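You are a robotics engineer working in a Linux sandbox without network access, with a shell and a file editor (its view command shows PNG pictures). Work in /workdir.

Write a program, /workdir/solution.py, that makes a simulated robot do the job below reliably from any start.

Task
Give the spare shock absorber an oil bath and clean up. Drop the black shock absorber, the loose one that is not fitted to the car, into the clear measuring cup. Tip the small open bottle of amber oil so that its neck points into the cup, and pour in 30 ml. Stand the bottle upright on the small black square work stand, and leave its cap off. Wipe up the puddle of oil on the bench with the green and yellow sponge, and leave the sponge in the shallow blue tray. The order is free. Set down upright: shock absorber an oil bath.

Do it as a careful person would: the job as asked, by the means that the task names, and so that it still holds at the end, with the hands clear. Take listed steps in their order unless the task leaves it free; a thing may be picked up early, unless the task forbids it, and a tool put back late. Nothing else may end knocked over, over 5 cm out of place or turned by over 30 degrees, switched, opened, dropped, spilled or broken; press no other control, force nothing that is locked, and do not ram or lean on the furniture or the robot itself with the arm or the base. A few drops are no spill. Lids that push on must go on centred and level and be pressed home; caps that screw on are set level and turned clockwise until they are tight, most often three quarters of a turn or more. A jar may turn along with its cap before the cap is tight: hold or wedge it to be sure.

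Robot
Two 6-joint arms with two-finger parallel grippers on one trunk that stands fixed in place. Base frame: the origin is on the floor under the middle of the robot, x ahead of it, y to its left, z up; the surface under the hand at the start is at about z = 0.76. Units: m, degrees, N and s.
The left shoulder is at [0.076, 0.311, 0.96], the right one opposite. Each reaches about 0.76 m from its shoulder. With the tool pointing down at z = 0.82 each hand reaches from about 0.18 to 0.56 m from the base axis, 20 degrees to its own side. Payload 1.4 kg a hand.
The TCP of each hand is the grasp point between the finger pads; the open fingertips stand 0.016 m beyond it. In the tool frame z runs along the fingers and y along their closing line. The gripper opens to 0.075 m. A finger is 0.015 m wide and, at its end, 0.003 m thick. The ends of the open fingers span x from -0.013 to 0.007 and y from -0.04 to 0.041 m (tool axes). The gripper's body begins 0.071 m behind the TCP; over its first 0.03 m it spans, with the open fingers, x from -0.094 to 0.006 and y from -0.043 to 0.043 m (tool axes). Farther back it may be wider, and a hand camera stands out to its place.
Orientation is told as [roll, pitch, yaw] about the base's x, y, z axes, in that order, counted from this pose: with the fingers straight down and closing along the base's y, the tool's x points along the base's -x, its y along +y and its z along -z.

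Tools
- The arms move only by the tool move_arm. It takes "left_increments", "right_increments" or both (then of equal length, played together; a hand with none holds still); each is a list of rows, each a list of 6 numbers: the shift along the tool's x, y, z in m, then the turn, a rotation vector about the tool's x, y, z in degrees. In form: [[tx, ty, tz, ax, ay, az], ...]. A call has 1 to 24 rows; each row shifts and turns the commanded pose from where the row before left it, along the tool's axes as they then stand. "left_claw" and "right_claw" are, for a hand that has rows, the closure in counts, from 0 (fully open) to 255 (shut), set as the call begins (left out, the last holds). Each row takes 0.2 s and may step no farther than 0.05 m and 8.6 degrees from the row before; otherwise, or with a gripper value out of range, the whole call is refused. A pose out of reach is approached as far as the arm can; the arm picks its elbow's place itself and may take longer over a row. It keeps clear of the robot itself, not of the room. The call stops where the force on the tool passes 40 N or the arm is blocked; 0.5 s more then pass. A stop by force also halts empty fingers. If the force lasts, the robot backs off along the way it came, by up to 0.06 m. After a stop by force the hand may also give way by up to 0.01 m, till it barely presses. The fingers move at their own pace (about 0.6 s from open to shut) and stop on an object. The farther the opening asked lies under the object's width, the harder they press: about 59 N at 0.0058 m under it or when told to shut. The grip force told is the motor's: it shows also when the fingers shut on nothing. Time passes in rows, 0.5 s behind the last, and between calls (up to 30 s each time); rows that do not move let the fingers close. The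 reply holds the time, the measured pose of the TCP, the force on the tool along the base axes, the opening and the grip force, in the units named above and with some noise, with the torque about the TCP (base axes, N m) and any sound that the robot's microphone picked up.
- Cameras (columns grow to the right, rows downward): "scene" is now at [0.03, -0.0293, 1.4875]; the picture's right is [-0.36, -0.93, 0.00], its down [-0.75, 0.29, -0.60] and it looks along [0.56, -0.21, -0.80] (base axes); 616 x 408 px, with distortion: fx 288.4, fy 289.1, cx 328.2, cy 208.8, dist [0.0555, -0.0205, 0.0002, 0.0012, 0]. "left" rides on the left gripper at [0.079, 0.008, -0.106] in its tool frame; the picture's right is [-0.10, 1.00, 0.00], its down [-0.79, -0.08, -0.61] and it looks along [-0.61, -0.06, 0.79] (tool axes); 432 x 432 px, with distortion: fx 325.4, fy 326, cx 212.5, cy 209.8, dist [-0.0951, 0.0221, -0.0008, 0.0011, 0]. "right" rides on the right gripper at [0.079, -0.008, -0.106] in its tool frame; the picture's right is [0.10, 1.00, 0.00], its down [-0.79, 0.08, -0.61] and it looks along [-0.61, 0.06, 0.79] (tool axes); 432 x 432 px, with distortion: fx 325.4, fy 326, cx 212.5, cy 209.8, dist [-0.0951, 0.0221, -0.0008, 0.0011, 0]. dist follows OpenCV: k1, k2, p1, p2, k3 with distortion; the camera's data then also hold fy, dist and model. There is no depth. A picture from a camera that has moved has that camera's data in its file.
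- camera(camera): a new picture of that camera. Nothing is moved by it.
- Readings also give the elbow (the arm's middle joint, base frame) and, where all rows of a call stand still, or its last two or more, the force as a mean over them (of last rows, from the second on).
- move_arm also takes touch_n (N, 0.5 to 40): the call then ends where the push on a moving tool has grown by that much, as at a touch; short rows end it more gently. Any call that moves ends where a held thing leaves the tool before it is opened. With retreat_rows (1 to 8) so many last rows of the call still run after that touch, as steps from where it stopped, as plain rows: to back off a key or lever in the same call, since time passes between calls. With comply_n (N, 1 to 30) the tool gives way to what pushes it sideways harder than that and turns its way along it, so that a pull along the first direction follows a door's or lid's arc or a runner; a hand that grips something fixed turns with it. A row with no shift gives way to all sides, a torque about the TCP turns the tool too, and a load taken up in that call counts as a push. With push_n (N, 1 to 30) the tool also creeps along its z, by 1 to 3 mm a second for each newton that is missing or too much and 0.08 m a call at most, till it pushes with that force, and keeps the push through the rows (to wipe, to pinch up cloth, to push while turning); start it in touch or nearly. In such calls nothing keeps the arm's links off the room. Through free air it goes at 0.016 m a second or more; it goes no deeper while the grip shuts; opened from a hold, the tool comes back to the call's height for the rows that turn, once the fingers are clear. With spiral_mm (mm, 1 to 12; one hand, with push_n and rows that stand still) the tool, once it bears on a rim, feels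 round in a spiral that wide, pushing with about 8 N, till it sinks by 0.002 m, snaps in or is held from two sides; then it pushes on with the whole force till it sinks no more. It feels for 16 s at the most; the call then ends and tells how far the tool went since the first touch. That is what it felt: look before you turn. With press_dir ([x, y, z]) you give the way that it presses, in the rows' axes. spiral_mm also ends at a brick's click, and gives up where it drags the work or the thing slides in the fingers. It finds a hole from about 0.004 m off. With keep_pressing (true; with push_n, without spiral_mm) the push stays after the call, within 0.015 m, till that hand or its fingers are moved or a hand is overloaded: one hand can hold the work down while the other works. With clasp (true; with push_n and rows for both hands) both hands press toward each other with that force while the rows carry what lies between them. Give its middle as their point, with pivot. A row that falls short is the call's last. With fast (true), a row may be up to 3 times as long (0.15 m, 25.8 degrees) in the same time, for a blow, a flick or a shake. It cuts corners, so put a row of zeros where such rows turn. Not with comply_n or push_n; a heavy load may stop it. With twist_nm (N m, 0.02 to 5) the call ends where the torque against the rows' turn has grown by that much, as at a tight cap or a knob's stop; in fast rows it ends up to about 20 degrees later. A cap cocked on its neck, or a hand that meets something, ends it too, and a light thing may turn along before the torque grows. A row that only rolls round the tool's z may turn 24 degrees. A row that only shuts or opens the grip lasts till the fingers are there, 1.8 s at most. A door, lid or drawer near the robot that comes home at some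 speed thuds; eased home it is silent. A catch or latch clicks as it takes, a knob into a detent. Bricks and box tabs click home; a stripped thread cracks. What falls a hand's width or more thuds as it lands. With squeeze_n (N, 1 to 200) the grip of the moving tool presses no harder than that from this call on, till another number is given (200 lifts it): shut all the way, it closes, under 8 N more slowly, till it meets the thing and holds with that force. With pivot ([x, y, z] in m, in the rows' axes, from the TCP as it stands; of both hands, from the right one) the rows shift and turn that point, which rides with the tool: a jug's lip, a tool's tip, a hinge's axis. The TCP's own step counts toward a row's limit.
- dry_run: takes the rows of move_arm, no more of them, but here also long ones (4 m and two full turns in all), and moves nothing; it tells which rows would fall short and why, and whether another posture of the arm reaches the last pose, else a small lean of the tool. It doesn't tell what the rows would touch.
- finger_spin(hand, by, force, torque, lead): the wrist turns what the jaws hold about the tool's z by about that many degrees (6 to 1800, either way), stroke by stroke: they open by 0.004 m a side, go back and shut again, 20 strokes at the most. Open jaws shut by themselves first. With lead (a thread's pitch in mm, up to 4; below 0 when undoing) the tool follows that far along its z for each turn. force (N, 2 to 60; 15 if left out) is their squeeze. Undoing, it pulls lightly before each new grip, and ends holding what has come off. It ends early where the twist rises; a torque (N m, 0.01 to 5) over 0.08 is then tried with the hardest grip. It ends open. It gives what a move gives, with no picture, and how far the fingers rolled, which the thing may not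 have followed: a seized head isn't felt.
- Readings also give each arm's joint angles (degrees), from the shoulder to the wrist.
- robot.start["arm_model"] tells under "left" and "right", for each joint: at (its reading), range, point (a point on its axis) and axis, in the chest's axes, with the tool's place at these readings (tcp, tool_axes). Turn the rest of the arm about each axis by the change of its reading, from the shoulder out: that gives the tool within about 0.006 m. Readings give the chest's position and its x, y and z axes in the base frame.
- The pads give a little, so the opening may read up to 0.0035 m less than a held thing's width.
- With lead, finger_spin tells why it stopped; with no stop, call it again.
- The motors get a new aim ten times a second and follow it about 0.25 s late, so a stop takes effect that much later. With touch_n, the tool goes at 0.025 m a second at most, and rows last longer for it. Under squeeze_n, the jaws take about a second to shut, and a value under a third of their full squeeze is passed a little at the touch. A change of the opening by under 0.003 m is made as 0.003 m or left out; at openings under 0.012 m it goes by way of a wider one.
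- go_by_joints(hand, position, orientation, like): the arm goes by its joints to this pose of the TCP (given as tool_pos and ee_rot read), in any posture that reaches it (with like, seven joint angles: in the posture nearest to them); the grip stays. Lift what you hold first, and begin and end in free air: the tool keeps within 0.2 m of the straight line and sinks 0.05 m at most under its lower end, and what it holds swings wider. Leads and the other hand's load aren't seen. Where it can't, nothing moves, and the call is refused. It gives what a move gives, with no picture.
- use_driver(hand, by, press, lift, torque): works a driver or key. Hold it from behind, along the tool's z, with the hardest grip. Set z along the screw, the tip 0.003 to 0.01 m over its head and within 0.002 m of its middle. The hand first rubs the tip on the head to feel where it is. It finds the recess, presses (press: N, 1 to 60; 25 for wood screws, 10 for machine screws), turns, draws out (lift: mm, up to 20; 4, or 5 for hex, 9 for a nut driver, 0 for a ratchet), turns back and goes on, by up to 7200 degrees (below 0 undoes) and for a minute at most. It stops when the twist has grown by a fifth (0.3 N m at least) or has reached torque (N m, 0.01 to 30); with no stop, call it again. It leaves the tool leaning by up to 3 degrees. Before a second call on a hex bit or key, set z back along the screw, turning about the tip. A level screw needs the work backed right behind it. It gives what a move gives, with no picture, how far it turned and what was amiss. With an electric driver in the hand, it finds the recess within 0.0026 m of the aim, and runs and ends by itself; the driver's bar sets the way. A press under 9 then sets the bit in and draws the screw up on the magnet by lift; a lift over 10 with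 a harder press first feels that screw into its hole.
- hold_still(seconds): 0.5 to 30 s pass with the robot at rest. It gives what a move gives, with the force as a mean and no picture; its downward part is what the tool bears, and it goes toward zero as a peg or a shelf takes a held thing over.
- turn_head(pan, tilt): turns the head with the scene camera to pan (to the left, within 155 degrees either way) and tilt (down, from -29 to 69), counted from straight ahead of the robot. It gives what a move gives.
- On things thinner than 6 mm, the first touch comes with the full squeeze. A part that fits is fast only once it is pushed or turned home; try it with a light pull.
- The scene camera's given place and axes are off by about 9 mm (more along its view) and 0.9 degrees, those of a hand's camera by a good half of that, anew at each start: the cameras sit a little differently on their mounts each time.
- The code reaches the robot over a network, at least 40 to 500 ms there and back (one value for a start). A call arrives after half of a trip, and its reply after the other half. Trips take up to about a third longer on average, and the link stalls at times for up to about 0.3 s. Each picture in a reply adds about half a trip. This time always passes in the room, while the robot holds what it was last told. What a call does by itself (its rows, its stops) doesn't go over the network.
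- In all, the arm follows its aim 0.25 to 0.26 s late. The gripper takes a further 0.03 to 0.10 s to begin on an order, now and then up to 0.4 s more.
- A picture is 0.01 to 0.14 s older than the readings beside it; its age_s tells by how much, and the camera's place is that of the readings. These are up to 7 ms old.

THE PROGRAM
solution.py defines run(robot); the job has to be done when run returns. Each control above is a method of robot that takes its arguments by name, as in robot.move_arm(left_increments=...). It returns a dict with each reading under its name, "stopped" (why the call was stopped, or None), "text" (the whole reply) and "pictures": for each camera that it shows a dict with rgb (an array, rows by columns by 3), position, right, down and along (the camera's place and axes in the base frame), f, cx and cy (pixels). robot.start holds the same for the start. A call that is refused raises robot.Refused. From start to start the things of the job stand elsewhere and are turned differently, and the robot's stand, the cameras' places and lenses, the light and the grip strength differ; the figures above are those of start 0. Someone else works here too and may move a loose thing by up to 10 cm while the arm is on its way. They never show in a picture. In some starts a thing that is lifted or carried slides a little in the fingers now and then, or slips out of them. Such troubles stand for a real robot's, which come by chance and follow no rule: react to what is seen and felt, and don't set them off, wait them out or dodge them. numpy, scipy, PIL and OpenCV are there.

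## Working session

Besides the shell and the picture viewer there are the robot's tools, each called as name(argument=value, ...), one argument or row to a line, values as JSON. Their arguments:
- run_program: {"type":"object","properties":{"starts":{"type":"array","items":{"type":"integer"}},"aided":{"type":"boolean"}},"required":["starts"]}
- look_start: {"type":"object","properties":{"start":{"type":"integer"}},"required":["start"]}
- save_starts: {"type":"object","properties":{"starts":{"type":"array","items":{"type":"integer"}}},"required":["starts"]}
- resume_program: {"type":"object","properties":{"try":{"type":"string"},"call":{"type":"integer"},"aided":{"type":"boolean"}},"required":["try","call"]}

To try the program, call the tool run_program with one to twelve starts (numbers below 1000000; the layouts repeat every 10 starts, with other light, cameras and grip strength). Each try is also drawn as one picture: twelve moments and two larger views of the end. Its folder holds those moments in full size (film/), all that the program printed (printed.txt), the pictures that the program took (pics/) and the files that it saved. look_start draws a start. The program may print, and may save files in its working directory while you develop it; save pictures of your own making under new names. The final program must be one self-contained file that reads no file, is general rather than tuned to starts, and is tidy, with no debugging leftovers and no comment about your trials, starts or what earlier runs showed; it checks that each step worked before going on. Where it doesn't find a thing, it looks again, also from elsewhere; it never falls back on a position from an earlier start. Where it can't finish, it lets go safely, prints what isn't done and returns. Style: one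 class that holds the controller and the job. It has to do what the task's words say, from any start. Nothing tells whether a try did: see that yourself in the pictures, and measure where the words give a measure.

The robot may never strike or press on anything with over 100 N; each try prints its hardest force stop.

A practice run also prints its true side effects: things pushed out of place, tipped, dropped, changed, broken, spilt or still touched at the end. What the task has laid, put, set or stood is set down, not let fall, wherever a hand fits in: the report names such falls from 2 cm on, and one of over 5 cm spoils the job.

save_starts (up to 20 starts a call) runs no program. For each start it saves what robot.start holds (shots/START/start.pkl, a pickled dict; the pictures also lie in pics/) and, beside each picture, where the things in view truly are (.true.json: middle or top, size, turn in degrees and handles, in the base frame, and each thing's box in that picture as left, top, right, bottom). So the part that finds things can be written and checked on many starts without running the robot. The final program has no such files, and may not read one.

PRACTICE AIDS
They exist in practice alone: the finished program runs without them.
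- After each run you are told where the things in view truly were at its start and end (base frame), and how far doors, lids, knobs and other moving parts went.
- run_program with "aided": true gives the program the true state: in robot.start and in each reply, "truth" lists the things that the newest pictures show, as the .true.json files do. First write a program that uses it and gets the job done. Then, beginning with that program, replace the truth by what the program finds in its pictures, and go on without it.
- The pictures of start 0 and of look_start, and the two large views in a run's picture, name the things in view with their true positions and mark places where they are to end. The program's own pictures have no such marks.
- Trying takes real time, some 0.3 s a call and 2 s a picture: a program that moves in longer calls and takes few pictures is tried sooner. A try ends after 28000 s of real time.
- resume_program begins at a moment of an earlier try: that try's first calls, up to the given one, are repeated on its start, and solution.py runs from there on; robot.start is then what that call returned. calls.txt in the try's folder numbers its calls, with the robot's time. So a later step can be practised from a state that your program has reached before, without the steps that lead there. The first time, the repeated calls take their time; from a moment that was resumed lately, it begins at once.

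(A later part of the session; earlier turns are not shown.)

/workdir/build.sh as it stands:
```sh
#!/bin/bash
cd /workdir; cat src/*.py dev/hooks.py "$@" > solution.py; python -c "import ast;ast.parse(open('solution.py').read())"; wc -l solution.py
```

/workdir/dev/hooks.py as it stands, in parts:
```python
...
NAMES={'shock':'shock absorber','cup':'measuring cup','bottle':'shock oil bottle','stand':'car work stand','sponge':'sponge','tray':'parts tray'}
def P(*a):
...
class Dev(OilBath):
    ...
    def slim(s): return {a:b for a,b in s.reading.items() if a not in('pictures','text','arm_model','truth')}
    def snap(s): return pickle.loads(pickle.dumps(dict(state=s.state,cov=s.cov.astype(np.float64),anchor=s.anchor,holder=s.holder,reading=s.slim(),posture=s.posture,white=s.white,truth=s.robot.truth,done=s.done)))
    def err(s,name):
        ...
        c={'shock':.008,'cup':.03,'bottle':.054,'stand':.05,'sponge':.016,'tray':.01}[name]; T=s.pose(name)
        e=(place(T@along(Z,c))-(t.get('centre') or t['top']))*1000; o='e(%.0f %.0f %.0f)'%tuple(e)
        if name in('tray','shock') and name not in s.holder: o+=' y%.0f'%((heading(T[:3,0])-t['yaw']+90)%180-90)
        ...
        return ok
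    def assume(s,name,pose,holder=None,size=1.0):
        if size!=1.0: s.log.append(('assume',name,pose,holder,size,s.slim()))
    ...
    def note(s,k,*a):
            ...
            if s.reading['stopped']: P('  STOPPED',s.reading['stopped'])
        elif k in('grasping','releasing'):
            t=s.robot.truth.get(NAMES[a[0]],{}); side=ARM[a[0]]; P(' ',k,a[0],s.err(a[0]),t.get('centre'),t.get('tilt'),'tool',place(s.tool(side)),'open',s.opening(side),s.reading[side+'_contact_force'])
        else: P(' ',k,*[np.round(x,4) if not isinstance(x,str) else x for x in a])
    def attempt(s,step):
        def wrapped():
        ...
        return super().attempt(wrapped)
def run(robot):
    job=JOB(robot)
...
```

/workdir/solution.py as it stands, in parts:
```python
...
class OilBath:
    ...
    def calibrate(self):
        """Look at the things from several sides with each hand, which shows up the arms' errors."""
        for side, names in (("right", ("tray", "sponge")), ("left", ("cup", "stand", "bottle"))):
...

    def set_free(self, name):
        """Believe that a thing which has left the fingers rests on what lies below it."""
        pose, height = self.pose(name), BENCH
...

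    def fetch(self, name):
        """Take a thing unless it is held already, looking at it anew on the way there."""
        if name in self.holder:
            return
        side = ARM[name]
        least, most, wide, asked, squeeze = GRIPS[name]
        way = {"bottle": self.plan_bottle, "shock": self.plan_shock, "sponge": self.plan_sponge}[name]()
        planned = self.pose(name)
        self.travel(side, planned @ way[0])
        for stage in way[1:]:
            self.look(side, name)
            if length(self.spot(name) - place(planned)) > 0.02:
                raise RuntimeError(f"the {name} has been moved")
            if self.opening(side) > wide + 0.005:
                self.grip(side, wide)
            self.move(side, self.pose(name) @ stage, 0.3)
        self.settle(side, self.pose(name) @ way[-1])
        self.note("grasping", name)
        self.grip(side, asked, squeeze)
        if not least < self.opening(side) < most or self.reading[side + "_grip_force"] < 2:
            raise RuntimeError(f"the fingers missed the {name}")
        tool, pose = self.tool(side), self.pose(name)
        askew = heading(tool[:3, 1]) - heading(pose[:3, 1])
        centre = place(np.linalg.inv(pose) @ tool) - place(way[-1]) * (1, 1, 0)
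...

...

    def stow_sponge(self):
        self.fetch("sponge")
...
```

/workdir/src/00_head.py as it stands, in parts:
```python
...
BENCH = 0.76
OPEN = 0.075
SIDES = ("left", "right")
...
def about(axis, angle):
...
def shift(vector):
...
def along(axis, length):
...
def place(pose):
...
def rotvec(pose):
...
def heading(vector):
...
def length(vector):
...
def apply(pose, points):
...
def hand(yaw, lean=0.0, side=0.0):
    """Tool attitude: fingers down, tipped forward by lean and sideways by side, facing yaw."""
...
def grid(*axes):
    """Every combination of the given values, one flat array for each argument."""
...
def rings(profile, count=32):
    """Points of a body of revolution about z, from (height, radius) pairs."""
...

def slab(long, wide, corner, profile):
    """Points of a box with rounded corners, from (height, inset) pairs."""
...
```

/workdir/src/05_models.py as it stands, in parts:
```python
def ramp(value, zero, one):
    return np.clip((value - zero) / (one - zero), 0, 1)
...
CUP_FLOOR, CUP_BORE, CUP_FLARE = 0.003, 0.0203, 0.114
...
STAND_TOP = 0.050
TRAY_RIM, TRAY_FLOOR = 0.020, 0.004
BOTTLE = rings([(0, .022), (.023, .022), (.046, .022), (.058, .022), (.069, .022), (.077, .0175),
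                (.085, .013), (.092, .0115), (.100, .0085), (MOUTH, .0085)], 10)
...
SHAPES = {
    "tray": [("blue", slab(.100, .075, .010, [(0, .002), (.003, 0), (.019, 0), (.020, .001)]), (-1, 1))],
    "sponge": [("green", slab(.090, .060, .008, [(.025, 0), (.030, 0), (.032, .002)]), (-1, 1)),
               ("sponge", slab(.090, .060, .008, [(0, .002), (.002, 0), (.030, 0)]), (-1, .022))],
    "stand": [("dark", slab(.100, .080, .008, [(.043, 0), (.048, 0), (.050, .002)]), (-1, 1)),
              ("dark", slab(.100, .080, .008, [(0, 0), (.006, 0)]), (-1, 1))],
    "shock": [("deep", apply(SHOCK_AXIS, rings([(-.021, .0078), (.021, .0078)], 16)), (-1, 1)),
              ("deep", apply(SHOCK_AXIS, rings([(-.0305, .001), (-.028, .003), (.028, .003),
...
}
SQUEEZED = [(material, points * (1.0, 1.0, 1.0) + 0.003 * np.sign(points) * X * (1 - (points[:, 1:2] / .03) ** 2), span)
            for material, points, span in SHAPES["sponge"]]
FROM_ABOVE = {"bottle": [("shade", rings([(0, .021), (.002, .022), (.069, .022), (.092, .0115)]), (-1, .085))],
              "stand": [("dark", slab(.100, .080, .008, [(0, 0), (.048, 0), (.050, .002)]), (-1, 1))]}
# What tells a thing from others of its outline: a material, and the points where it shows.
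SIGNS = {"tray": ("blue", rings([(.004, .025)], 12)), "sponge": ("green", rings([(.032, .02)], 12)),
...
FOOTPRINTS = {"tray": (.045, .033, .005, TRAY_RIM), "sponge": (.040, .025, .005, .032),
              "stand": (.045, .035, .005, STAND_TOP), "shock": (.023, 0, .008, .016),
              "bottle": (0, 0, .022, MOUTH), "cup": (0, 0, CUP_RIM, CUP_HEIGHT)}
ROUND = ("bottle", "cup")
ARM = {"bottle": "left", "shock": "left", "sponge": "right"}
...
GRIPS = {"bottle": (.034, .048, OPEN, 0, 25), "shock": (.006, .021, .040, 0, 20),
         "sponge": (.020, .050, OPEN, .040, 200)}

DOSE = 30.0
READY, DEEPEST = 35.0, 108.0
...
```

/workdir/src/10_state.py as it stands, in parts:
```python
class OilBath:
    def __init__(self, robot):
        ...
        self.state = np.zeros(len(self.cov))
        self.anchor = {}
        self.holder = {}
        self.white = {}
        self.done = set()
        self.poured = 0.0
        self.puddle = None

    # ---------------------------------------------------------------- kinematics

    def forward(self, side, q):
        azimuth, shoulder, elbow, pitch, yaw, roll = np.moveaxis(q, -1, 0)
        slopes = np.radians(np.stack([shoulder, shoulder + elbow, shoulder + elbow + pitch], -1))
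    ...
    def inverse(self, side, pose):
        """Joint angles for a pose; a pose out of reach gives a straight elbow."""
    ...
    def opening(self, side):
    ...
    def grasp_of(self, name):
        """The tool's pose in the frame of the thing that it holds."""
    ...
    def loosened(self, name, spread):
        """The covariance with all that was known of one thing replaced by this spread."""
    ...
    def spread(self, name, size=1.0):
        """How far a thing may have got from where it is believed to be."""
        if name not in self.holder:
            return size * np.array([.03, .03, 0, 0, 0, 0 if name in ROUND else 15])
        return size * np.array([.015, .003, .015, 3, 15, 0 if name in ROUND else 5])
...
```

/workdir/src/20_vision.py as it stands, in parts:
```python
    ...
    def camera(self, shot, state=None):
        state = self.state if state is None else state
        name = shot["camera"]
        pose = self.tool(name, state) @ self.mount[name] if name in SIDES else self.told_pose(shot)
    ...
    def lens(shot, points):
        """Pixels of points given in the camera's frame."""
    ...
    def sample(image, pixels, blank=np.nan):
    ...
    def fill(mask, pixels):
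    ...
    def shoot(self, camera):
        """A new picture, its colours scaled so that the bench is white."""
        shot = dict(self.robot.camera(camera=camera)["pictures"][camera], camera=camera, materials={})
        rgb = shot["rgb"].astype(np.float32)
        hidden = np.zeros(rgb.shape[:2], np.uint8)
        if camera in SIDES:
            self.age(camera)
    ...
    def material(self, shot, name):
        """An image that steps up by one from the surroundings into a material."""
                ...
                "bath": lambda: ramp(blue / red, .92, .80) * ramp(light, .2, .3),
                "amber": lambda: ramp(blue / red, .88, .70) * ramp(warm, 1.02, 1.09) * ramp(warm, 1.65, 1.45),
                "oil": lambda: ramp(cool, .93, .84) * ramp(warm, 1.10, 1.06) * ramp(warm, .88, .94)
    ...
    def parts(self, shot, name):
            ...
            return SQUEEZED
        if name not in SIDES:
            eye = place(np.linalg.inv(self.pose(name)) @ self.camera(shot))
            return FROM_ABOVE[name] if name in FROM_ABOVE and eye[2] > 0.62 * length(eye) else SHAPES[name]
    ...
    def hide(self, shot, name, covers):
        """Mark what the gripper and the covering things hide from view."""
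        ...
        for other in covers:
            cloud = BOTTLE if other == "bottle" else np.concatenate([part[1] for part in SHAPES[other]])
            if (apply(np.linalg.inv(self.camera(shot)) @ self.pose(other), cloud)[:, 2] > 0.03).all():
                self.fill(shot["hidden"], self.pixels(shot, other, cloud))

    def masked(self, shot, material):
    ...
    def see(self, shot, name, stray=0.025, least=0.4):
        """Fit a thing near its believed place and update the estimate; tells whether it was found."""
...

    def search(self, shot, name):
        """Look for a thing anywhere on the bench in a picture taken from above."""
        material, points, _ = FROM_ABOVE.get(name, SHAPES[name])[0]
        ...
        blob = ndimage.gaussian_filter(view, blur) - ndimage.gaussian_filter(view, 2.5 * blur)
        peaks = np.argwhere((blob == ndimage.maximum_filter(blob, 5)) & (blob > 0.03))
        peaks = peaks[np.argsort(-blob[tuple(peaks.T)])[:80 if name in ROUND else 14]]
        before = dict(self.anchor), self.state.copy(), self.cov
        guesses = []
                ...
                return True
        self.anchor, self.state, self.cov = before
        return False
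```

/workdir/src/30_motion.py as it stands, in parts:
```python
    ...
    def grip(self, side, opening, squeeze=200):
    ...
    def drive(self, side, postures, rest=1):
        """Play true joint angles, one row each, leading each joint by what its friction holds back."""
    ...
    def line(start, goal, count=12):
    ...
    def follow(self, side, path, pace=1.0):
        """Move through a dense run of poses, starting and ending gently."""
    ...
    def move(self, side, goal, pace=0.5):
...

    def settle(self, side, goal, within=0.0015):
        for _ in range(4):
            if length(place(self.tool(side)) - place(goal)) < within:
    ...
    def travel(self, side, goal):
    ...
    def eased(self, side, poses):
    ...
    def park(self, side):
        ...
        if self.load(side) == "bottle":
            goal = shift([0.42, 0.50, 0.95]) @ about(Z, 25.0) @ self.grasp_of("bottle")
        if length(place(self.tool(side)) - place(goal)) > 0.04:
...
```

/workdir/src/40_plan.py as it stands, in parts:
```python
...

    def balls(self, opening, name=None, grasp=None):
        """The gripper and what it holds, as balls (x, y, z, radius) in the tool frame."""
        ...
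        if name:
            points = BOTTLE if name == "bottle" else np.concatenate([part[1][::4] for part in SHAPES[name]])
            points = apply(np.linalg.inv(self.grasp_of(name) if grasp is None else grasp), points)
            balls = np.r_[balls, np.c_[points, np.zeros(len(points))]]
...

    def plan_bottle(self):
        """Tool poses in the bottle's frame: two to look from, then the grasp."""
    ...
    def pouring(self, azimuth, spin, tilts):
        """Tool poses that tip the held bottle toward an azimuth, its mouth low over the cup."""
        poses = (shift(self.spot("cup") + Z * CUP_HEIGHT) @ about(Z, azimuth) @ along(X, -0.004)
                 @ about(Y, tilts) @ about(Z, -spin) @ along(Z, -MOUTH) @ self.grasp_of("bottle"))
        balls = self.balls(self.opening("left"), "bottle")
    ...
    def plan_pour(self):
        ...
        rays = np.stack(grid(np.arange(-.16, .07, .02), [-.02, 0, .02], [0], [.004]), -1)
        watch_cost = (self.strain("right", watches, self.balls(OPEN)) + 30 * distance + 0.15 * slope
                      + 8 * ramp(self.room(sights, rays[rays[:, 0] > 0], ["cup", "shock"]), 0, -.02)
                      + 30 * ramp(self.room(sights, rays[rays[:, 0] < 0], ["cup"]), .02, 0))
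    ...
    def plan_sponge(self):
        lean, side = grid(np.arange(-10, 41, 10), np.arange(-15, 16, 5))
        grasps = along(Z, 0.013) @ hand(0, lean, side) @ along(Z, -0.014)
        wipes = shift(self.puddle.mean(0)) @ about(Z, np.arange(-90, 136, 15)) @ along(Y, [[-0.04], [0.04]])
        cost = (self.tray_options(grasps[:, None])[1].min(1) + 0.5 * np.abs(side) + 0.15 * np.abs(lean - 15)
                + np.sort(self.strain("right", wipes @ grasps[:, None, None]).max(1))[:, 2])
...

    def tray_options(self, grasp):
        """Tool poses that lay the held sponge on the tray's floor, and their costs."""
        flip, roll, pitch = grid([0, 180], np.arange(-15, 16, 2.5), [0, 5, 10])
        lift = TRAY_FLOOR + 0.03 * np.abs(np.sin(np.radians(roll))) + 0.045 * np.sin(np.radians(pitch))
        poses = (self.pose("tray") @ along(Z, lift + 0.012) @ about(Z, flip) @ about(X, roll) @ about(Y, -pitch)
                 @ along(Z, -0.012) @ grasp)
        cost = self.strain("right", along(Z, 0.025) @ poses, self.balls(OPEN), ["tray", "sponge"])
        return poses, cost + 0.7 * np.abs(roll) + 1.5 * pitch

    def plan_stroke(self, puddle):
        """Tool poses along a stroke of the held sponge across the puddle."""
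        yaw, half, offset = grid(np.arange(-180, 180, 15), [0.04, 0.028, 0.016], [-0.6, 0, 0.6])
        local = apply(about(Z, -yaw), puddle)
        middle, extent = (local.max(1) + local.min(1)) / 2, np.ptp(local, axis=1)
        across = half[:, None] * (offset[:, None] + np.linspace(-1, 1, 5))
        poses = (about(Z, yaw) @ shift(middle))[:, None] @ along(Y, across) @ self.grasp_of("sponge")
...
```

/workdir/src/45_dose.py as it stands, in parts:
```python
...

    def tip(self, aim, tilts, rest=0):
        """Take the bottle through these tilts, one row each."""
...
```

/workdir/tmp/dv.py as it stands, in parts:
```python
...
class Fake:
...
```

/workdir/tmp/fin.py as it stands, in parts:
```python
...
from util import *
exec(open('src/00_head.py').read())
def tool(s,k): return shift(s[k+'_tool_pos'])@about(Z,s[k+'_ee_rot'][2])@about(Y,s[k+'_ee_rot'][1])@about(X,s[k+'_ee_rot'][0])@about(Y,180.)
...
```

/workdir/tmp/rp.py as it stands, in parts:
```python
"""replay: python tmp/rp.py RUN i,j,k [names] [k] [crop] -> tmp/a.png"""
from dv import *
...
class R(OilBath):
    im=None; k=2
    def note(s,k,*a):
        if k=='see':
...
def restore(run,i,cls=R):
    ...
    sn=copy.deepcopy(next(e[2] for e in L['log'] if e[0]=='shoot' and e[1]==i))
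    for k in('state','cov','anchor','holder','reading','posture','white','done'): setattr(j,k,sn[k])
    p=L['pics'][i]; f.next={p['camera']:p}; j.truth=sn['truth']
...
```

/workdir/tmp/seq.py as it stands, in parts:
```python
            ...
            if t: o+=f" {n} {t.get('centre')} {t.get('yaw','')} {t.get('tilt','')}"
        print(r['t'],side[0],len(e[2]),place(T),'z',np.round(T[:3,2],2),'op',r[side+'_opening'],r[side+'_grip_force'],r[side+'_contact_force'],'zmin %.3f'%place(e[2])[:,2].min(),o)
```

```bash
cd /workdir && cat > tmp/ed.py <<'EOF'
def sub(f,a,b,n=1):
    f='/workdir/'+f; s=open(f).read(); assert s.count(a)>=1,(f,a); open(f,'w').write(s.replace(a,b,n))
def cut(f,a,b,new):
    """replace from a (incl.) up to b (excl.); b=None: to the end"""
    f='/workdir/'+f; s=open(f).read(); i=s.index(a); j=len(s) if b is None else s.index(b,i+1); open(f,'w').write(s[:i]+new+s[j:])
EOF
cd tmp && python - <<'EOF'
from ed import *
sub('src/00_head.py','def ramp(' if 0 else '''def slab(''','''def pillow(wide, profile):
    """Points of the sponge between the fingers, where its ends bulge, from (height, inset) pairs."""
    across = np.sin(np.radians(np.linspace(-90, 90, 15)))
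    return np.array([(end * (.048 - .003 * v ** 2 - .008 * v ** 18 - inset), v * (wide / 2 - inset), z)
                     for z, inset in profile for end in (-1, 1) for v in across])


def slab(''')
M='src/05_models.py'
cut(M,'SQUEEZED =','FROM_ABOVE','''SQUEEZED = [("green", pillow(.060, [(.025, 0), (.030, 0), (.032, .002)]), (-1, 1)),
            ("sponge", pillow(.064, [(0, .002), (.002, 0), (.030, 0)]), (-1, .022))]
''')
sub(M,'("dark", slab(.100, .080, .008, [(0, 0), (.006, 0)]), (-1, 1))','("dark", slab(.108, .086, .008, [(0, 0), (.006, 0)]), (-1, 1))')
sub(M,'slab(.100, .080, .008, [(0, 0), (.048, 0), (.050, .002)])','slab(.100, .080, .008, [(0, -.003), (.006, -.003), (.048, 0), (.050, .002)])')
sub(M,'''rings([(-.021, .0078), (.021, .0078)], 16)), (-1, 1)),''','''rings([(-.022, .005), (-.018, .0078), (.018, .0078),
                                                (.022, .005)], 16)), (-1, 1)),''')
sub(M,'"stand": (.045, .035, .005, STAND_TOP)','"stand": (.047, .037, .005, STAND_TOP)')
sub(M,'TRAY_RIM, TRAY_FLOOR = 0.020, 0.004','TRAY_RIM, TRAY_FLOOR = 0.020, 0.006')
cut(M,'DOSE = 30.0','NEVER','''# The steps in their order: the things that each needs, and what is amiss while it is not done.
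STEPS = {"wipe": (("sponge",), "the puddle is not wiped up"),
         "stow_sponge": (("sponge", "tray"), "the sponge is not in the tray"),
         "pour": (("bottle", "cup"), "the cup does not hold 30 ml of oil"),
         "stand_bottle": (("bottle", "stand"), "the bottle is not on the work stand"),
         "bathe_shock": (("shock", "cup"), "the shock absorber is not in the cup")}
TRIES = 6

DOSE = 30.0
READY, DEEPEST = 35.0, 108.0
# Millilitres for each degree past the brink of pouring: in one short tip, and when left to drain.
TIP_YIELD, DRAIN_YIELD = 1.2, 3.0
''')
S='src/10_state.py'
cut(S,'        self.anchor = {}','\n    # ----','''        self.anchor = {}
        self.holder = {}
        self.support = {}
        self.origin = {}
        self.misses = {}
        self.white = {}
        self.shots = {}
        self.done = set()
        self.poured = 0.0
        self.puddle = None
''')
sub(S,'''        state = self.state if state is None else state
        pose = self.anchor[name]''','''        if name not in self.anchor:
            raise RuntimeError(f"the {name} has not been found")
        state = self.state if state is None else state
        pose = self.anchor[name]''')
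cut(S,'        if name not in self.holder:\n            return size','    def age','''        if name in self.holder:
            return size * np.array([.015, .003, .015, 3, 15, 0 if name in ROUND else 5])
        if self.support.get(name) == "tray":
            return size * np.array([.03, .03, .01, 15, 15, 15])
        return size * np.array([.03, .03, 0, 0, 0, 0 if name in ROUND else 15])

    def assume(self, name, pose, on=None, size=1.0):
        """Start afresh with a thing at this pose: on the bench, on another thing or on an arm."""
        self.holder.pop(name, None)
        self.support.pop(name, None)
        if on in SIDES:
            self.holder[name] = on
            pose = np.linalg.inv(self.tool(on)) @ pose
        elif on:
            self.support[name] = on
        self.anchor[name] = pose
        self.misses[name] = 0
        self.state[self.slot[name]] = 0
        self.cov = self.loosened(name, self.spread(name, size))

''')
V='src/20_vision.py'
sub(V,'''.astype(np.float32)
        return shot''','''.astype(np.float32)
        self.shots[camera] = shot
        return shot''')
sub(V,'''"amber": lambda: ramp(blue / red, .88, .70) * ramp(warm, 1.02, 1.09) * ramp(warm, 1.65, 1.45),''',
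'''"bench": lambda: ramp(light, .42, .52) * (1 - tinted),
                "amber": lambda: ramp(blue / red, .88, .70) * ramp(warm, 1.65, 1.45)
                * ramp(warm - 1, 0.01, 0.02 + 0.45 * abs(1 - cool)) ** 3,''')
sub(V,'''        if name not in SIDES:
            eye =''','''        if self.support.get(name) == "tray":
            return SHAPES[name][:1]
        if name not in SIDES:
            eye =''')
sub(V,'''            cloud = BOTTLE if other == "bottle" else np.concatenate([part[1] for part in SHAPES[other]])
            if (apply(np.linalg.inv(self.camera(shot)) @ self.pose(other), cloud)[:, 2] > 0.03).all():
                self.fill(shot["hidden"], self.pixels(shot, other, cloud))''','''            if (apply(np.linalg.inv(self.camera(shot)) @ self.pose(other), CLOUDS[other])[:, 2] > 0.03).all():
                self.fill(shot["hidden"], self.pixels(shot, other, CLOUDS[other]))''')
sub(M,'# What tells a thing','''CLOUDS = {name: np.concatenate([part[1] for part in parts]) for name, parts in SHAPES.items()} | {"bottle": BOTTLE}
# What tells a thing''')
sub(V,'''        peaks = np.argwhere((blob == ndimage.maximum_filter(blob, 5)) & (blob > 0.03))''','''        near = name not in self.anchor or length((spots - self.spot(name))[..., :2]) < within
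        peaks = np.argwhere((blob == ndimage.maximum_filter(blob, 5)) & (blob > 0.03) & near)''')
sub(V,'''    def search(self, shot, name):
        """Look for a thing anywhere on the bench in a picture taken from above."""''','''    def search(self, shot, name, within):
        """Look for a thing in a picture taken from above: within reach of its last place, if it had one."""''')
sub(V,'before = dict(self.anchor), self.state.copy(), self.cov','before = dict(self.anchor), dict(self.support), self.state.copy(), self.cov')
sub(V,'self.anchor, self.state, self.cov = before','self.anchor, self.support, self.state, self.cov = before')
Mo='src/30_motion.py'
sub(Mo,'''within=0.0015):
        for _ in range(4):''','''within=0.002):
        for _ in range(3):''')
sub(Mo,'shift([0.42, 0.50, 0.95]) @ about(Z, 25.0)','shift([0.48, 0.48, 0.83]) @ about(Z, 15.0)')
Pl='src/40_plan.py'
sub(Pl,'''            points = BOTTLE if name == "bottle" else np.concatenate([part[1][::4] for part in SHAPES[name]])
            points = apply(np.linalg.inv(self.grasp_of(name) if grasp is None else grasp), points)''','''            points = apply(np.linalg.inv(self.grasp_of(name)), CLOUDS[name][::1 if name == "bottle" else 4])''')
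sub(Pl,'def balls(self, opening, name=None, grasp=None):','def balls(self, opening, name=None):')
sub(Pl,'''    def plan_bottle(self):''','''    def vantage(self, side, name, goal):
        """A pose near a goal from which the hand's camera sees a thing past what the hand holds."""
        shot, load = self.shots[side], self.load(side)
        self.hide(shot, None, [load])
        x, y, z, back = grid(*[np.arange(-.08, .09, .04)] * 2, [.05, .08], [0, 20] if load == "bottle" else [0, 20, 40])
        poses = shift(np.c_[x, y, z]) @ goal @ about(Y, back)
        pixels = self.lens(shot, apply(np.linalg.inv(poses @ self.mount[side]) @ self.pose(name), CLOUDS[name]))
        cost = (self.strain(side, poses, self.balls(self.opening(side), load)) + 50 * length(np.c_[x, y, z])
                + 40 * self.sample(shot["hidden"].astype(np.float32), pixels, 1).mean(-1) + 0.1 * back)
        return poses[self.cheapest(cost, f"look at the {name}")]

    def plan_bottle(self):''')
sub(Pl,'along(X, -0.004)\n','along(X, -0.006)\n')
sub(Pl,'''        watch_cost = (self.strain("right", watches, self.balls(OPEN)) + 30 * distance + 0.15 * slope
''','''        behind = apply(shift(cup) @ about(Z, bearing), np.stack(grid(np.arange(.03, .17, .02), [-.035, 0, .035], [0]), -1))
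        overview = self.shots["scene"]
        tinted = self.sample(self.material(overview, "bath"), self.pixels(overview, None, behind), 0).mean(-1)
        watch_cost = (self.strain("right", watches, self.balls(OPEN)) + 30 * distance + 0.15 * slope + 25 * tinted
''')
sub(Pl,'grasps = along(Z, 0.013) @ hand(0, lean, side)','grasps = along(Z, 0.016) @ hand(0, lean, side)')
sub(Pl,'''        wipes = shift(self.puddle.mean(0)) @''','''        target = self.spot("sponge") if self.puddle is None else self.puddle.mean(0)
        wipes = shift(target) @''')
sub(Pl,'self.tray_options(grasps[:, None])','self.tray_options(grasps[:, None, None])')
cut(Pl,'    def tray_options','    def plan_stroke','''    def tray_options(self, grasp):
        """Runs of tool poses that put the held sponge into the tray, and their costs.

        It hovers with one corner low, dips that corner in, slides it up to the walls and lies down.
        """
        flip, sign, roll, pitch = (a[:, None] for a in grid([0, 180], [-1, 1], [0, 5, 10, 15], [0, 5, 10]))
        poses = (self.pose("tray") @ about(Z, flip) @ along(Z, TRAY_FLOOR + np.array([.022, .005, .005, .002]))
                 @ along(X, np.array([.008, .008, -.003, -.005]) - .045)
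                 @ along(Y, sign * (np.array([.005, .005, -.003, -.003]) - .030))
                 @ about(Y, -np.maximum(pitch, [13, 13, 13, 0])) @ about(X, sign * np.maximum(roll, [14, 14, 14, 0]))
                 @ along(X, .045) @ along(Y, sign * .030) @ grasp)
        cost = self.strain("right", poses[..., ::3, :, :], self.balls(OPEN), ["tray", "sponge"]).max(-1)
        return poses, cost + (0.7 * roll + pitch).ravel()

''')
cut('src/45_dose.py','    def tip(',None,'''    def tip(self, aim, *tilts):
        """Take the bottle's mouth over the cup through these tilts at a brisk, even pace."""
        rows = [self.tilt()]
        for tilt in tilts:
            rows.extend(np.linspace(rows[-1], tilt, 2 + int(abs(tilt - rows[-1]) / 7))[1:])
        self.drive("left", self.inverse("left", self.pouring(*aim, np.array(rows[1:]))[0]), rest=0)

    def gauge(self):
        """Measure the oil in the cup anew and tell how much has been added."""
        shot = self.shoot("right")
        found = self.see(shot, "cup", stray=0.005, least=0.3)
        before, measured = self.poured, self.oil_in_cup(shot)
        if measured < before - 3 or not (found or measured):
            raise RuntimeError("the cup cannot be read")
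        self.poured = measured
        return measured - before

    def dose(self, aim):
        """Pour in short tips. Each ends by itself and is sized by what the one before gave."""
        brink, gained = 56.0, 0.0
        self.gauge()
        for _ in range(40):
            missing = DOSE - self.poured
            if missing < 0.7:
                return
            past = max(0.75 * missing / TIP_YIELD, 1.5)
            peak = brink + (past if gained > 0.5 else min(past, 4))
            dwell = int(np.clip((peak - DEEPEST) / 2, 0, 10)) if brink > DEEPEST - 8 else 0
            peak = min(peak, DEEPEST)
            self.look("left")
            self.tip(aim, peak, *[peak] * (1 + dwell), min(brink, DEEPEST) - 10)
            gained = self.gauge()
            self.note("pulse", brink, peak, dwell, gained, self.poured)
            brink = max(brink, peak - gained / TIP_YIELD) + gained / DRAIN_YIELD if gained > 0.5 else max(brink + 1.5, peak)
        raise RuntimeError("no more oil comes")

''')
EOF
cat > /workdir/src/50_job.py <<'EOF'
    # ---------------------------------------------------------------- looking

    def look(self, camera, needed=None):
        """Take a picture with a hand's camera and fit all that it shows.

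        A needed thing has to be there, unless the head camera has twice found it in place since.
        """
        shot = self.shoot(camera)
        self.see(shot, self.load(camera) or camera, stray=0.01 if self.load(camera) else 0)
        for name in self.anchor:
            if name != needed and name not in self.holder and name not in self.support.values():
                self.see(shot, name, stray=0.005, least=0.65)
        if needed:
            expected = self.spot(needed)
            if not self.see(shot, needed):
                self.misses[needed] += 1
                if self.misses[needed] < 3:
                    raise RuntimeError(f"the {needed} is not where it was expected")
            if length(self.spot(needed) - expected) > 0.02:
                raise RuntimeError(f"the {needed} has been moved")
        return shot

    def find_puddle(self, shot):
        """Note the largest patch of oil that lies on bare bench; later on, what is left of it."""
        self.hide(shot, None, self.anchor)
        xs, ys = np.arange(.30, .78, .003), np.arange(-.35, .40, .003)
        spots = np.stack(grid(xs, ys, [BENCH]), -1).reshape(len(xs), len(ys), 3)
        oil, bare = (self.sample(self.masked(shot, name), self.pixels(shot, None, spots)) for name in ("oil", "bench"))
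        near = self.puddle is None or length(spots - self.puddle.mean(0)) < 0.08
        labels, count = ndimage.label(ndimage.binary_opening((oil > 0.5) & near, np.ones((3, 3))))
        for patch in sorted((labels == label + 1 for label in range(count)), key=np.sum, reverse=True):
            around = np.abs(ndimage.distance_transform_edt(~patch) - 5) < 2
            self.note("patch", patch.sum(), spots[patch].mean(0), (bare[around] < 0.5).mean())
            if (bare[around] < 0.5).mean() < 0.25:
                self.puddle = spots[patch]
                self.done.discard("wipe")
                return

    def survey(self):
        """Clear the head camera's view and find all that is still needed, from elsewhere if need be."""
        for side in ("right", "left"):
            self.park(side)
        wanted = {name for step in STEPS if step not in self.done for name in STEPS[step][0]}
        missing = [name for name in SHAPES if name in wanted and name not in self.holder]
        for camera, aim, within in (("scene", (0, 55), .14), ("scene", (15, 48), .25), ("scene", (-15, 60), 1),
                                    ("left", (.52, .15), 1), ("right", (.52, -.10), 1)):
            if camera == "scene":
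                self.reading = self.robot.turn_head(pan=aim[0], tilt=aim[1])
            elif self.load(camera):
                continue
            else:
                self.travel(camera, self.viewpoint(camera, np.r_[aim, BENCH], 0.22))
            shot = self.shoot(camera)
            missing = [name for name in missing
                       if not (name in self.anchor and self.see(shot, name, stray=0.01, least=0.55))
                       and not self.search(shot, name, within)]
            self.find_puddle(shot)
            if camera in SIDES:
                self.park(camera)
            if not missing and self.puddle is not None:
                return

    def calibrate(self):
        """Look at the things from several sides with each hand, which shows up the arms' errors."""
        for side, names in (("left", ("cup", "stand", "bottle")), ("right", ("tray", "sponge"))):
            middle = np.mean([self.spot(name) for name in names], 0)
            for swing in (35, -35):
                self.travel(side, self.viewpoint(side, middle, 0.2, swing))
                self.look(side)
            if side == "left":
                self.look_into_cup()
                self.park(side)

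    def look_into_cup(self):
        self.travel("left", self.viewpoint("left", self.spot("cup") + 0.03 * Z, 0.13))
        return self.look("left")

    # ---------------------------------------------------------------- handling

    def set_free(self, name):
        """Believe that a thing which has left the fingers rests on what lies below it."""
        pose, below, height = self.pose(name), None, BENCH
        for support, top in (("stand", STAND_TOP), ("tray", TRAY_FLOOR)):
            if support in self.anchor and (np.abs(place(np.linalg.inv(self.pose(support)) @ pose)[:2])
                                           < FOOTPRINTS[support][:2]).all():
                below, height = support, BENCH + top
        self.assume(name, shift(np.r_[place(pose)[:2], height]) @ about(Z, heading(pose[:3, 0])), below, 0.2)

    def fetch(self, name):
        """Take a thing unless it is held already, looking at it anew on the way there."""
        side = ARM[name]
        if self.load(side) == name:
            return
        self.put_back(side)
        least, most, wide, asked, squeeze = GRIPS[name]
        way = {"bottle": self.plan_bottle, "shock": self.plan_shock, "sponge": self.plan_sponge}[name]()
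        self.travel(side, self.pose(name) @ way[0])
        for stage in way[1:]:
            self.look(side, name)
            if self.opening(side) > wide + 0.005:
                self.grip(side, wide)
            self.move(side, self.pose(name) @ stage, 0.3)
        self.settle(side, self.pose(name) @ way[-1])
        self.note("grasping", name)
        self.grip(side, asked, squeeze)
        if not least < self.opening(side) < most or self.reading[side + "_grip_force"] < 2:
            raise RuntimeError(f"the fingers missed the {name}")
        tool, pose = self.tool(side), self.pose(name)
        self.origin[name] = pose
        askew = heading(tool[:3, 1]) - heading(pose[:3, 1])
        centre = place(np.linalg.inv(pose) @ tool) - place(way[-1]) * (1, 1, 0)
        pose = pose @ about(Z, askew) @ along(Y, place(about(Z, -askew) @ shift(centre))[1])
        self.assume(name, pose, side, 0.15)
        self.origin[name] = pose
        self.move(side, self.eased(side, along(Z, 0.04) @ tool), 0.3)
        self.look(side)

    def release(self, side, opening=OPEN):
        self.note("releasing", self.load(side))
        self.set_free(self.load(side))
        self.grip(side, opening)

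    def set_down(self, side, goal):
        """Lower what the hand holds until it stands at the tool's goal, let go and back off."""
        self.move(side, along(Z, 0.010) @ goal, 0.25)
        self.settle(side, along(Z, 0.010) @ goal)
        self.move(side, along(Z, -0.003) @ goal, 0.12)
        self.release(side)
        self.move(side, self.eased(side, goal @ along(Z, -0.06)), 0.4)

    def put_back(self, side):
        """Return what a hand holds, if anything, to the place it was taken from."""
        name = self.load(side)
        if name:
            goal = self.origin[name] @ self.grasp_of(name)
            self.travel(side, self.eased(side, along(Z, 0.03) @ goal))
            self.set_down(side, goal)

    def carry(self, name, target, options, height):
        """Bring a thing above its target, looking at that on the way; returns the cheapest option."""
        side = ARM[name]
        self.fetch(name)
        poses, cost = options(self.grasp_of(name))
        goal = poses[self.cheapest(cost, f"reach the {target}")].reshape(-1, 4, 4)[0]
        self.travel(side, self.vantage(side, target, goal))
        self.look(side, target)
        poses, cost = options(self.grasp_of(name))
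        choice = self.cheapest(cost, f"reach the {target}")
        hover = along(Z, height) @ poses[choice].reshape(-1, 4, 4)[0]
        self.travel(side, hover)
        self.settle(side, hover, 0.003)
        self.look(side)
        return options(self.grasp_of(name))[0][choice]

    # ---------------------------------------------------------------- the job

    def wipe(self):
        if self.puddle is None:
            raise RuntimeError("the puddle has not been found")
        self.done.discard("stow_sponge")
        self.fetch("sponge")
        stroke = self.plan_stroke(self.puddle)
        self.travel("right", along(Z, 0.03) @ stroke[0])
        pressed = along(Z, -0.003) @ stroke
        self.move("right", pressed[0], 0.25)
        self.follow("right", np.r_[pressed, pressed[::-1], pressed], 0.4)
        self.rise("right", 0.04)
        self.look("right")

    def stow_sponge(self):
        run = self.carry("sponge", "tray", self.tray_options, 0.0)
        self.move("right", run[1], 0.2)
        self.follow("right", np.r_[self.line(run[1], run[2]), self.line(run[2], run[3])], 0.2)
        self.release("right")
        self.move("right", self.eased("right", self.tool("right") @ along(Z, -0.10)), 0.4)
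        self.look("right", "sponge")
        lying = apply(np.linalg.inv(self.pose("tray")) @ self.pose("sponge"), slab(.090, .060, .008, [(0, 0)]))
        self.note("lying", lying[:, 2].min(), lying[:, 2].max(), lying.mean(0))
        if lying[:, 2].max() > TRAY_RIM - 0.005 or length(lying.mean(0)[:2]) > 0.012:
            raise RuntimeError("the sponge does not lie flat in the tray")

    def pour(self):
        self.fetch("bottle")
        azimuth, spin, watch = self.plan_pour()
        self.travel("left", self.pouring(azimuth, spin, np.array(READY))[0])
        self.travel("right", watch)
        self.look("right", "cup")
        try:
            self.dose((azimuth, spin))
        finally:
            if self.load("left"):
                self.tip((azimuth, spin), READY)
        self.park("right")

    def stand_bottle(self):
        self.set_down("left", self.carry("bottle", "stand", self.stand_options, 0.025))
        self.look("left", "bottle")
        if self.support.get("bottle") != "stand":
            raise RuntimeError("the bottle is beside the work stand")

    def bathe_shock(self):
        if self.support.get("shock") != "cup":
            goal = self.carry("shock", "cup", self.bath_options, 0.05)
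            self.move("left", goal, 0.2)
            self.release("left", self.opening("left") + 0.012)
            self.assume("shock", self.pose("cup"), "cup", 0)
            self.move("left", goal @ along(Z, -0.02) @ along(X, -0.03), 0.3)
            self.grip("left", OPEN)
        shot = self.look_into_cup()
        inside = np.zeros(shot["gripper"].shape, np.uint8)
        self.fill(inside, self.pixels(shot, "cup", rings([(CUP_FLOOR, CUP_BORE), (0.04, CUP_BORE)])))
        share = self.material(shot, "black")[inside > 0].mean()
        self.note("bathed", share)
        if share < 0.05:
            self.support.pop("shock")
            raise RuntimeError("the shock absorber is not to be seen in the cup")

    def regroup(self):
        """Open the empty hands, take the arms out of the way and look at the bench again."""
        for side in SIDES:
            if not self.load(side) and self.opening(side) < OPEN - 0.003:
                self.grip(side, OPEN)
            if not self.load(side) and place(self.tool(side))[2] < 0.92:
                self.rise(side, 0.06)
        self.survey()

    def attempt(self, action, *arguments):
        try:
            action(*arguments)
            return True
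        except (RuntimeError, self.robot.Refused) as trouble:
            print(f"{action.__name__}: {trouble}")
            return False

    def run(self):
        self.attempt(self.regroup)
        if not self.attempt(self.calibrate):
            self.attempt(self.regroup)
        tries = dict.fromkeys(STEPS, TRIES)
        while step := next((step for step in STEPS if step not in self.done and tries[step]), None):
            tries[step] -= 1
            if self.attempt(getattr(self, step)):
                self.done.add(step)
            if step not in self.done or not self.holder:
                self.attempt(self.regroup)
        for side in SIDES:
            self.attempt(self.put_back, side)
            self.attempt(self.park, side)
        for step, (_, amiss) in STEPS.items():
            if step not in self.done:
                print(f"Not done: {amiss}.")
EOF
python - <<'EOF'
from ed import *
sub('src/50_job.py','''        self.origin[name] = pose
        askew''','''        askew''')
sub('src/20_vision.py','''                "bench": lambda''','''                "black": lambda: ramp(red, .36, .26) * ramp(blue / red, .4, .6),
                "bench": lambda''')
H='dev/hooks.py'
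sub(H,'done=s.done)','done=s.done,support=s.support,misses=s.misses,puddle=s.puddle,poured=s.poured)')
sub(H,"def assume(s,name,pose,holder=None,size=1.0):","def assume(s,name,pose,holder=None,size=1.0):")
cut(H,'    def search(s','    def note(s','''    def search(s,shot,name,within):
        keep=dict(s.anchor),dict(s.support),s.state.copy(),s.cov.copy(); ok=super().search(shot,name,within); t=s.robot.truth.get(NAMES[name])
        if t:
            c=t.get('centre') or t['top']
            if not ok or length(s.spot(name)[:2]-c[:2])>.045: P('  SEARCH WRONG',name,ok,c)
        return ok
''')
cut(H,'    def attempt(s','def run(robot)','''    def attempt(s,step,*a):
        def wrapped(*a):
            P('==',step.__name__,*a,s.reading['t'])
            try: step(*a)
            except Exception as e: P('  TROUBLE',repr(e)); raise
        wrapped.__name__=step.__name__
        return super().attempt(wrapped,*a)
''')
sub(H,"e=(place(T@along(Z,c))-","c=.025 if name=='stand' and t.get('centre') else c; e=(place(T@along(Z,c))-")
sub('tmp/rp.py',"'white','done'): setattr(j,k,sn[k])","'white','done','support','misses','puddle','poured'):\n        if k in sn: setattr(j,k,sn[k])\n    for n in j.anchor: j.misses.setdefault(n,0)")
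EOF
cd /workdir; ./build.sh; cat tmp/t2.py
```

```text
1288 solution.py
exec(open('tmp/dv.py').read())
import time
def layout(n):
    T={}
    for m in range(n,60,10):
      for c in ['scene','left','right']:
        for t in json.load(open(f'/workdir/shots/{m}/pics/000_{c}.true.json'))['things']: T.setdefault(t['name'],t)
    return {k:truepose(T[v]) for k,v in NAMES.items()}
def desc(T):
    z=T[:3,2]; y=T[:3,1]; yaw=heading(y)-90; L=about(Z,-yaw)@T
    return f"y{(yaw+180)%360-180:.0f} l{np.degrees(np.arctan2(L[0,2],np.hypot(L[1,2],L[2,2]))):.0f} s{np.degrees(np.arcsin(y[2])):.0f}"
def sethold(job,name,T,side):
    q=job.inverse(side,T); r=Rotation.from_matrix((T@about(Y,180.))[:3,:3]).as_euler('xyz',degrees=True)
    job.reading=dict(job.reading,**{side+'_tool_pos':place(T),side+'_ee_rot':r,side+'_opening':{'bottle':.043,'shock':.015,'sponge':.04}[name]})
    P=job.pose(name); yaw=heading(T[:3,1])-90
    if name=='bottle': P=shift(place(P))@about(Z,yaw)
    elif P[:3,1]@T[:3,1]<0: P=P@about(Z,180.)
    job.assume(name,P,side)
for n in range(10):
    job=OilBath(Fake(shot(n))); t=time.time()
    for k,v in layout(n).items(): job.assume(k,v)
    job.note=lambda k,*a: print('   ',k,*[np.round(x,3) for x in a])
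    T=job.pose('bottle')@job.plan_bottle()[-1]; sethold(job,'bottle',T,'left'); job.plan_pour(); P,c=job.stand_options(job.grasp_of('bottle'))
    o=[n,'bottle',desc(T),'stand',round(c.min(),1)]; job.assume('bottle',job.pose('stand')@along(Z,.05))
    T=job.pose('shock')@job.plan_shock()[-1]; sethold(job,'shock',T,'left'); g=job.grasp_of('shock'); P,c=job.bath_options(g); i=c.argmin(); S=P[i]@np.linalg.inv(g)
    o+=['| shock',desc(T),'in',desc(P[i]),'tilt',round(np.degrees(np.arccos(S[2,0]))),'tip',round((apply(S,np.array([[-.0305,0,.008]]))[0,2]-BENCH)*1000),round(c[i],1)]
    job.holder.clear(); del job.anchor['shock']
    job.puddle=job.spot('stand')+[-.18,-.055,0]+rings([(0,1)],12)*[.03,.036,0]
    T=job.pose('sponge')@job.plan_sponge()[-1]; sethold(job,'sponge',T,'right'); P,c=job.tray_options(job.grasp_of('sponge')); i=c.argmin()
    o+=['| sponge',desc(T),'tray',desc(P[i]),round(c[i],1)]
    pud=job.spot('stand')+[-.18,-.055,0]+rings([(0,1)],12)*[.03,.036,0]; W=job.plan_stroke(pud); o+=['wipe',desc(W[0]),round(length(place(W[0])-place(W[-1])),3),f'{time.time()-t:.1f}s']
    print(*o)
```

```bash
cd /workdir && python - <<'EOF'
s=open('tmp/t2.py').read()
s=s[:s.index('for n in range(10):')]+'''def van(job,side,name,goal):
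    job.shoot(side); V=job.vantage(side,name,goal); sh=job.shots[side]
    px=job.lens(sh,apply(np.linalg.inv(V@job.mount[side])@job.pose(name),CLOUDS[name]))
    return f"van{np.round((place(V)-place(goal))*100).astype(int)}b{length(rotvec(np.linalg.inv(goal)@V)):.0f} hid{job.sample(sh['hidden'].astype(np.float32),px,1).mean():.2f}"
if __name__=='__main__':
  for n in range(10):
    job=OilBath(Fake(shot(n))); t=time.time(); job.shoot('scene'); job.shots['scene']['colour'][:]=1
    for k,v in layout(n).items(): job.assume(k,v)
    job.note=lambda k,*a: print('   ',k,*[np.round(x,3) for x in a])
    job.puddle=job.spot('stand')+[-.18,-.055,0]+rings([(0,1)],12)*[.03,.036,0]
    T=job.pose('sponge')@job.plan_sponge()[-1]; sethold(job,'sponge',T,'right'); P,c=job.tray_options(job.grasp_of('sponge')); i=c.argmin()
    o=[n,'sponge',desc(T),'tray',desc(P[i][0]),desc(P[i][3]),round(c[i],1),van(job,'right','tray',P[i][0])]
    W=job.plan_stroke(job.puddle); o+=['wipe',desc(W[0]),round(length(place(W[0])-place(W[-1])),3)]
    job.assume('sponge',job.pose('tray')@along(Z,.006),'tray')
    T=job.pose('bottle')@job.plan_bottle()[-1]; sethold(job,'bottle',T,'left'); job.plan_pour(); P,c=job.stand_options(job.grasp_of('bottle'))
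    o+=['\\n  bottle',desc(T),'stand',round(c.min(),1),van(job,'left','stand',P[c.argmin()])]; job.assume('bottle',job.pose('stand')@along(Z,.05),'stand')
    T=job.pose('shock')@job.plan_shock()[-1]; sethold(job,'shock',T,'left'); g=job.grasp_of('shock'); P,c=job.bath_options(g); i=c.argmin(); S=P[i]@np.linalg.inv(g)
    o+=['| shock',desc(T),'in',desc(P[i]),'tilt',round(np.degrees(np.arccos(S[2,0]))),'tip',round((apply(S,np.array([[-.0305,0,.008]]))[0,2]-BENCH)*1000),round(c[i],1),van(job,'left','cup',P[i]),f'{time.time()-t:.1f}s']
    print(*o)
'''
open('tmp/t2.py','w').write(s)
EOF
python tmp/t2.py; cd tmp; python rp.py 015_start0:1,6,8,9,31,33,35,37+015_start1:1,7,8,9,14,15 bottle 1 | awk '{printf "%s ", $2 $5}'
```

```text
    pour plan -120.0 -15.0 [0.121 0.055 0.042 0.029 0.02  0.023] 100.0 0.34 16.0 0.109 0.039 24.676
0 sponge y-6 l20 s0 tray y73 l33 s-14 y76 l20 s-0 0.0 van[ 4 -8  5]b0 hid0.25 wipe y45 l20 s-0 0.08 
  bottle y-35 l60 s0 stand 0.9 van[-8  8  5]b20 hid0.34 | shock y-152 l-15 s0 in y15 l55 s0 tilt 20 tip 16 9.4 van[-8  4  5]b0 hid0.00 1.5s
    pour plan -120.0 -15.0 [0.121 0.055 0.042 0.029 0.02  0.023] 110.0 0.34 16.0 0.113 0.042 24.353
1 sponge y108 l30 s0 tray y-48 l43 s14 y-51 l30 s5 3.6 van[-4  8  5]b0 hid0.25 wipe y30 l30 s-0 0.032 
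  bottle y-30 l60 s0 stand 0.0 van[-8 -8  5]b20 hid0.35 | shock y31 l5 s0 in y-75 l59 s-0 tilt 36 tip 36 21.5 van[-8  4  5]b20 hid0.00 1.1s
    pour plan 90.0 15.0 [0.121 0.055 0.042 0.029 0.02  0.023] 20.0 0.34 16.0 0.117 0.041 23.932
2 sponge y99 l30 s0 tray y-48 l43 s14 y-51 l30 s0 0.0 van[-4  8  5]b0 hid0.25 wipe y45 l30 s0 0.08 
  bottle y-30 l60 s0 stand 0.0 van[-4  8  5]b20 hid0.37 | shock y-7 l5 s0 in y-30 l59 s0 tilt 36 tip 36 21.5 van[-8  0  5]b20 hid0.00 1.1s
    pour plan -105.0 -15.0 [0.121 0.055 0.042 0.029 0.02  0.023] 90.0 0.38 16.0 0.113 0.04 25.132
3 sponge y-47 l20 s0 tray y10 l33 s-14 y13 l20 s-0 0.0 van[-4 -4  5]b0 hid0.28 wipe y-45 l20 s-0 0.056 
  bottle y20 l60 s0 stand 0.0 van[-8 -4  5]b20 hid0.35 | shock y-72 l-15 s10 in y-81 l55 s3 tilt 20 tip 18 10.1 van[4 8 5]b0 hid0.00 1.1s
    pour plan -120.0 -30.0 [0.121 0.056 0.043 0.029 0.028 0.031] 90.0 0.34 16.0 0.111 0.052 26.376
4 sponge y90 l20 s-15 tray y103 l35 s-28 y110 l20 s-15 0.0 van[ 4 -4  5]b0 hid0.25 wipe y60 l20 s-15 0.08 
  bottle y-30 l60 s0 stand 4.8 van[-8  8  5]b20 hid0.27 | shock y20 l-5 s-20 in y-33 l58 s-9 tilt 28 tip 29 16.7 van[-8  0  5]b20 hid0.00 1.2s
    pour plan -90.0 -30.0 [0.121 0.056 0.043 0.029 0.028 0.031] 20.0 0.38 16.0 0.11 0.034 26.969
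5 sponge y-49 l40 s5 tray y-18 l53 s-9 y-16 l40 s5 0.0 van[-8 -4  5]b0 hid0.09 wipe y45 l40 s5 0.08 
  bottle y-25 l60 s0 stand 0.0 van[-8  8  5]b20 hid0.36 | shock y-126 l-25 s0 in y-15 l53 s-0 tilt 12 tip 13 6.6 van[-4  8  5]b0 hid0.00 1.1s
    pour plan 75.0 15.0 [0.121 0.055 0.042 0.029 0.02  0.023] 10.0 0.34 16.0 0.109 0.041 24.204
6 sponge y-50 l30 s0 tray y35 l43 s-14 y38 l30 s-0 0.0 van[-4 -8  8]b0 hid0.19 wipe y75 l30 s-0 0.032 
  bottle y-45 l60 s0 stand 0.5 van[-8  4  5]b20 hid0.35 | shock y-9 l5 s0 in y-30 l59 s-0 tilt 36 tip 36 21.5 van[-8  0  5]b20 hid0.00 1.1s
    pour plan -120.0 -15.0 [0.121 0.055 0.042 0.029 0.02  0.023] 100.0 0.34 16.0 0.109 0.039 24.624
7 sponge y-40 l20 s0 tray y69 l33 s-14 y72 l20 s0 0.0 van[ 8 -4  8]b40 hid0.01 wipe y45 l20 s0 0.08 
  bottle y-45 l60 s0 stand 0.9 van[-8  8  5]b20 hid0.35 | shock y-127 l-25 s0 in y-30 l53 s-0 tilt 12 tip 13 6.6 van[-4  8  5]b0 hid0.00 1.1s
    pour plan -105.0 -15.0 [0.121 0.055 0.042 0.029 0.02  0.023] 90.0 0.38 16.0 0.112 0.04 25.132
8 sponge y119 l20 s0 tray y20 l33 s-14 y23 l20 s-0 0.0 van[ 0 -4  5]b20 hid0.25 wipe y60 l20 s-0 0.08 
  bottle y-30 l60 s0 stand 0.3 van[-8 -8  5]b20 hid0.20 | shock y-100 l-25 s0 in y-60 l53 s-0 tilt 12 tip 13 6.6 van[-8  4  5]b0 hid0.00 1.1s
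    pour plan -105.0 -15.0 [0.121 0.055 0.042 0.029 0.02  0.023] 90.0 0.38 16.0 0.112 0.04 25.132
9 sponge y106 l20 s0 tray y64 l33 s-14 y67 l20 s0 0.0 van[ 0 -8  8]b0 hid0.28 wipe y15 l20 s0 0.08 
  bottle y5 l60 s0 stand 0.0 van[-4  8  5]b20 hid0.34 | shock y-36 l-10 s0 in y-90 l52 s0 tilt 28 tip 25 14.8 van[-4  4  5]b20 hid0.00 1.1s
1[0.94 6[0.93 8[0.9 9[0.76 31[0.72 33[0.6 35[0.62 37[0.65 1[0.92 7[0.89 8[0.8 9[0.76 14[0.78 15[0.89 
```

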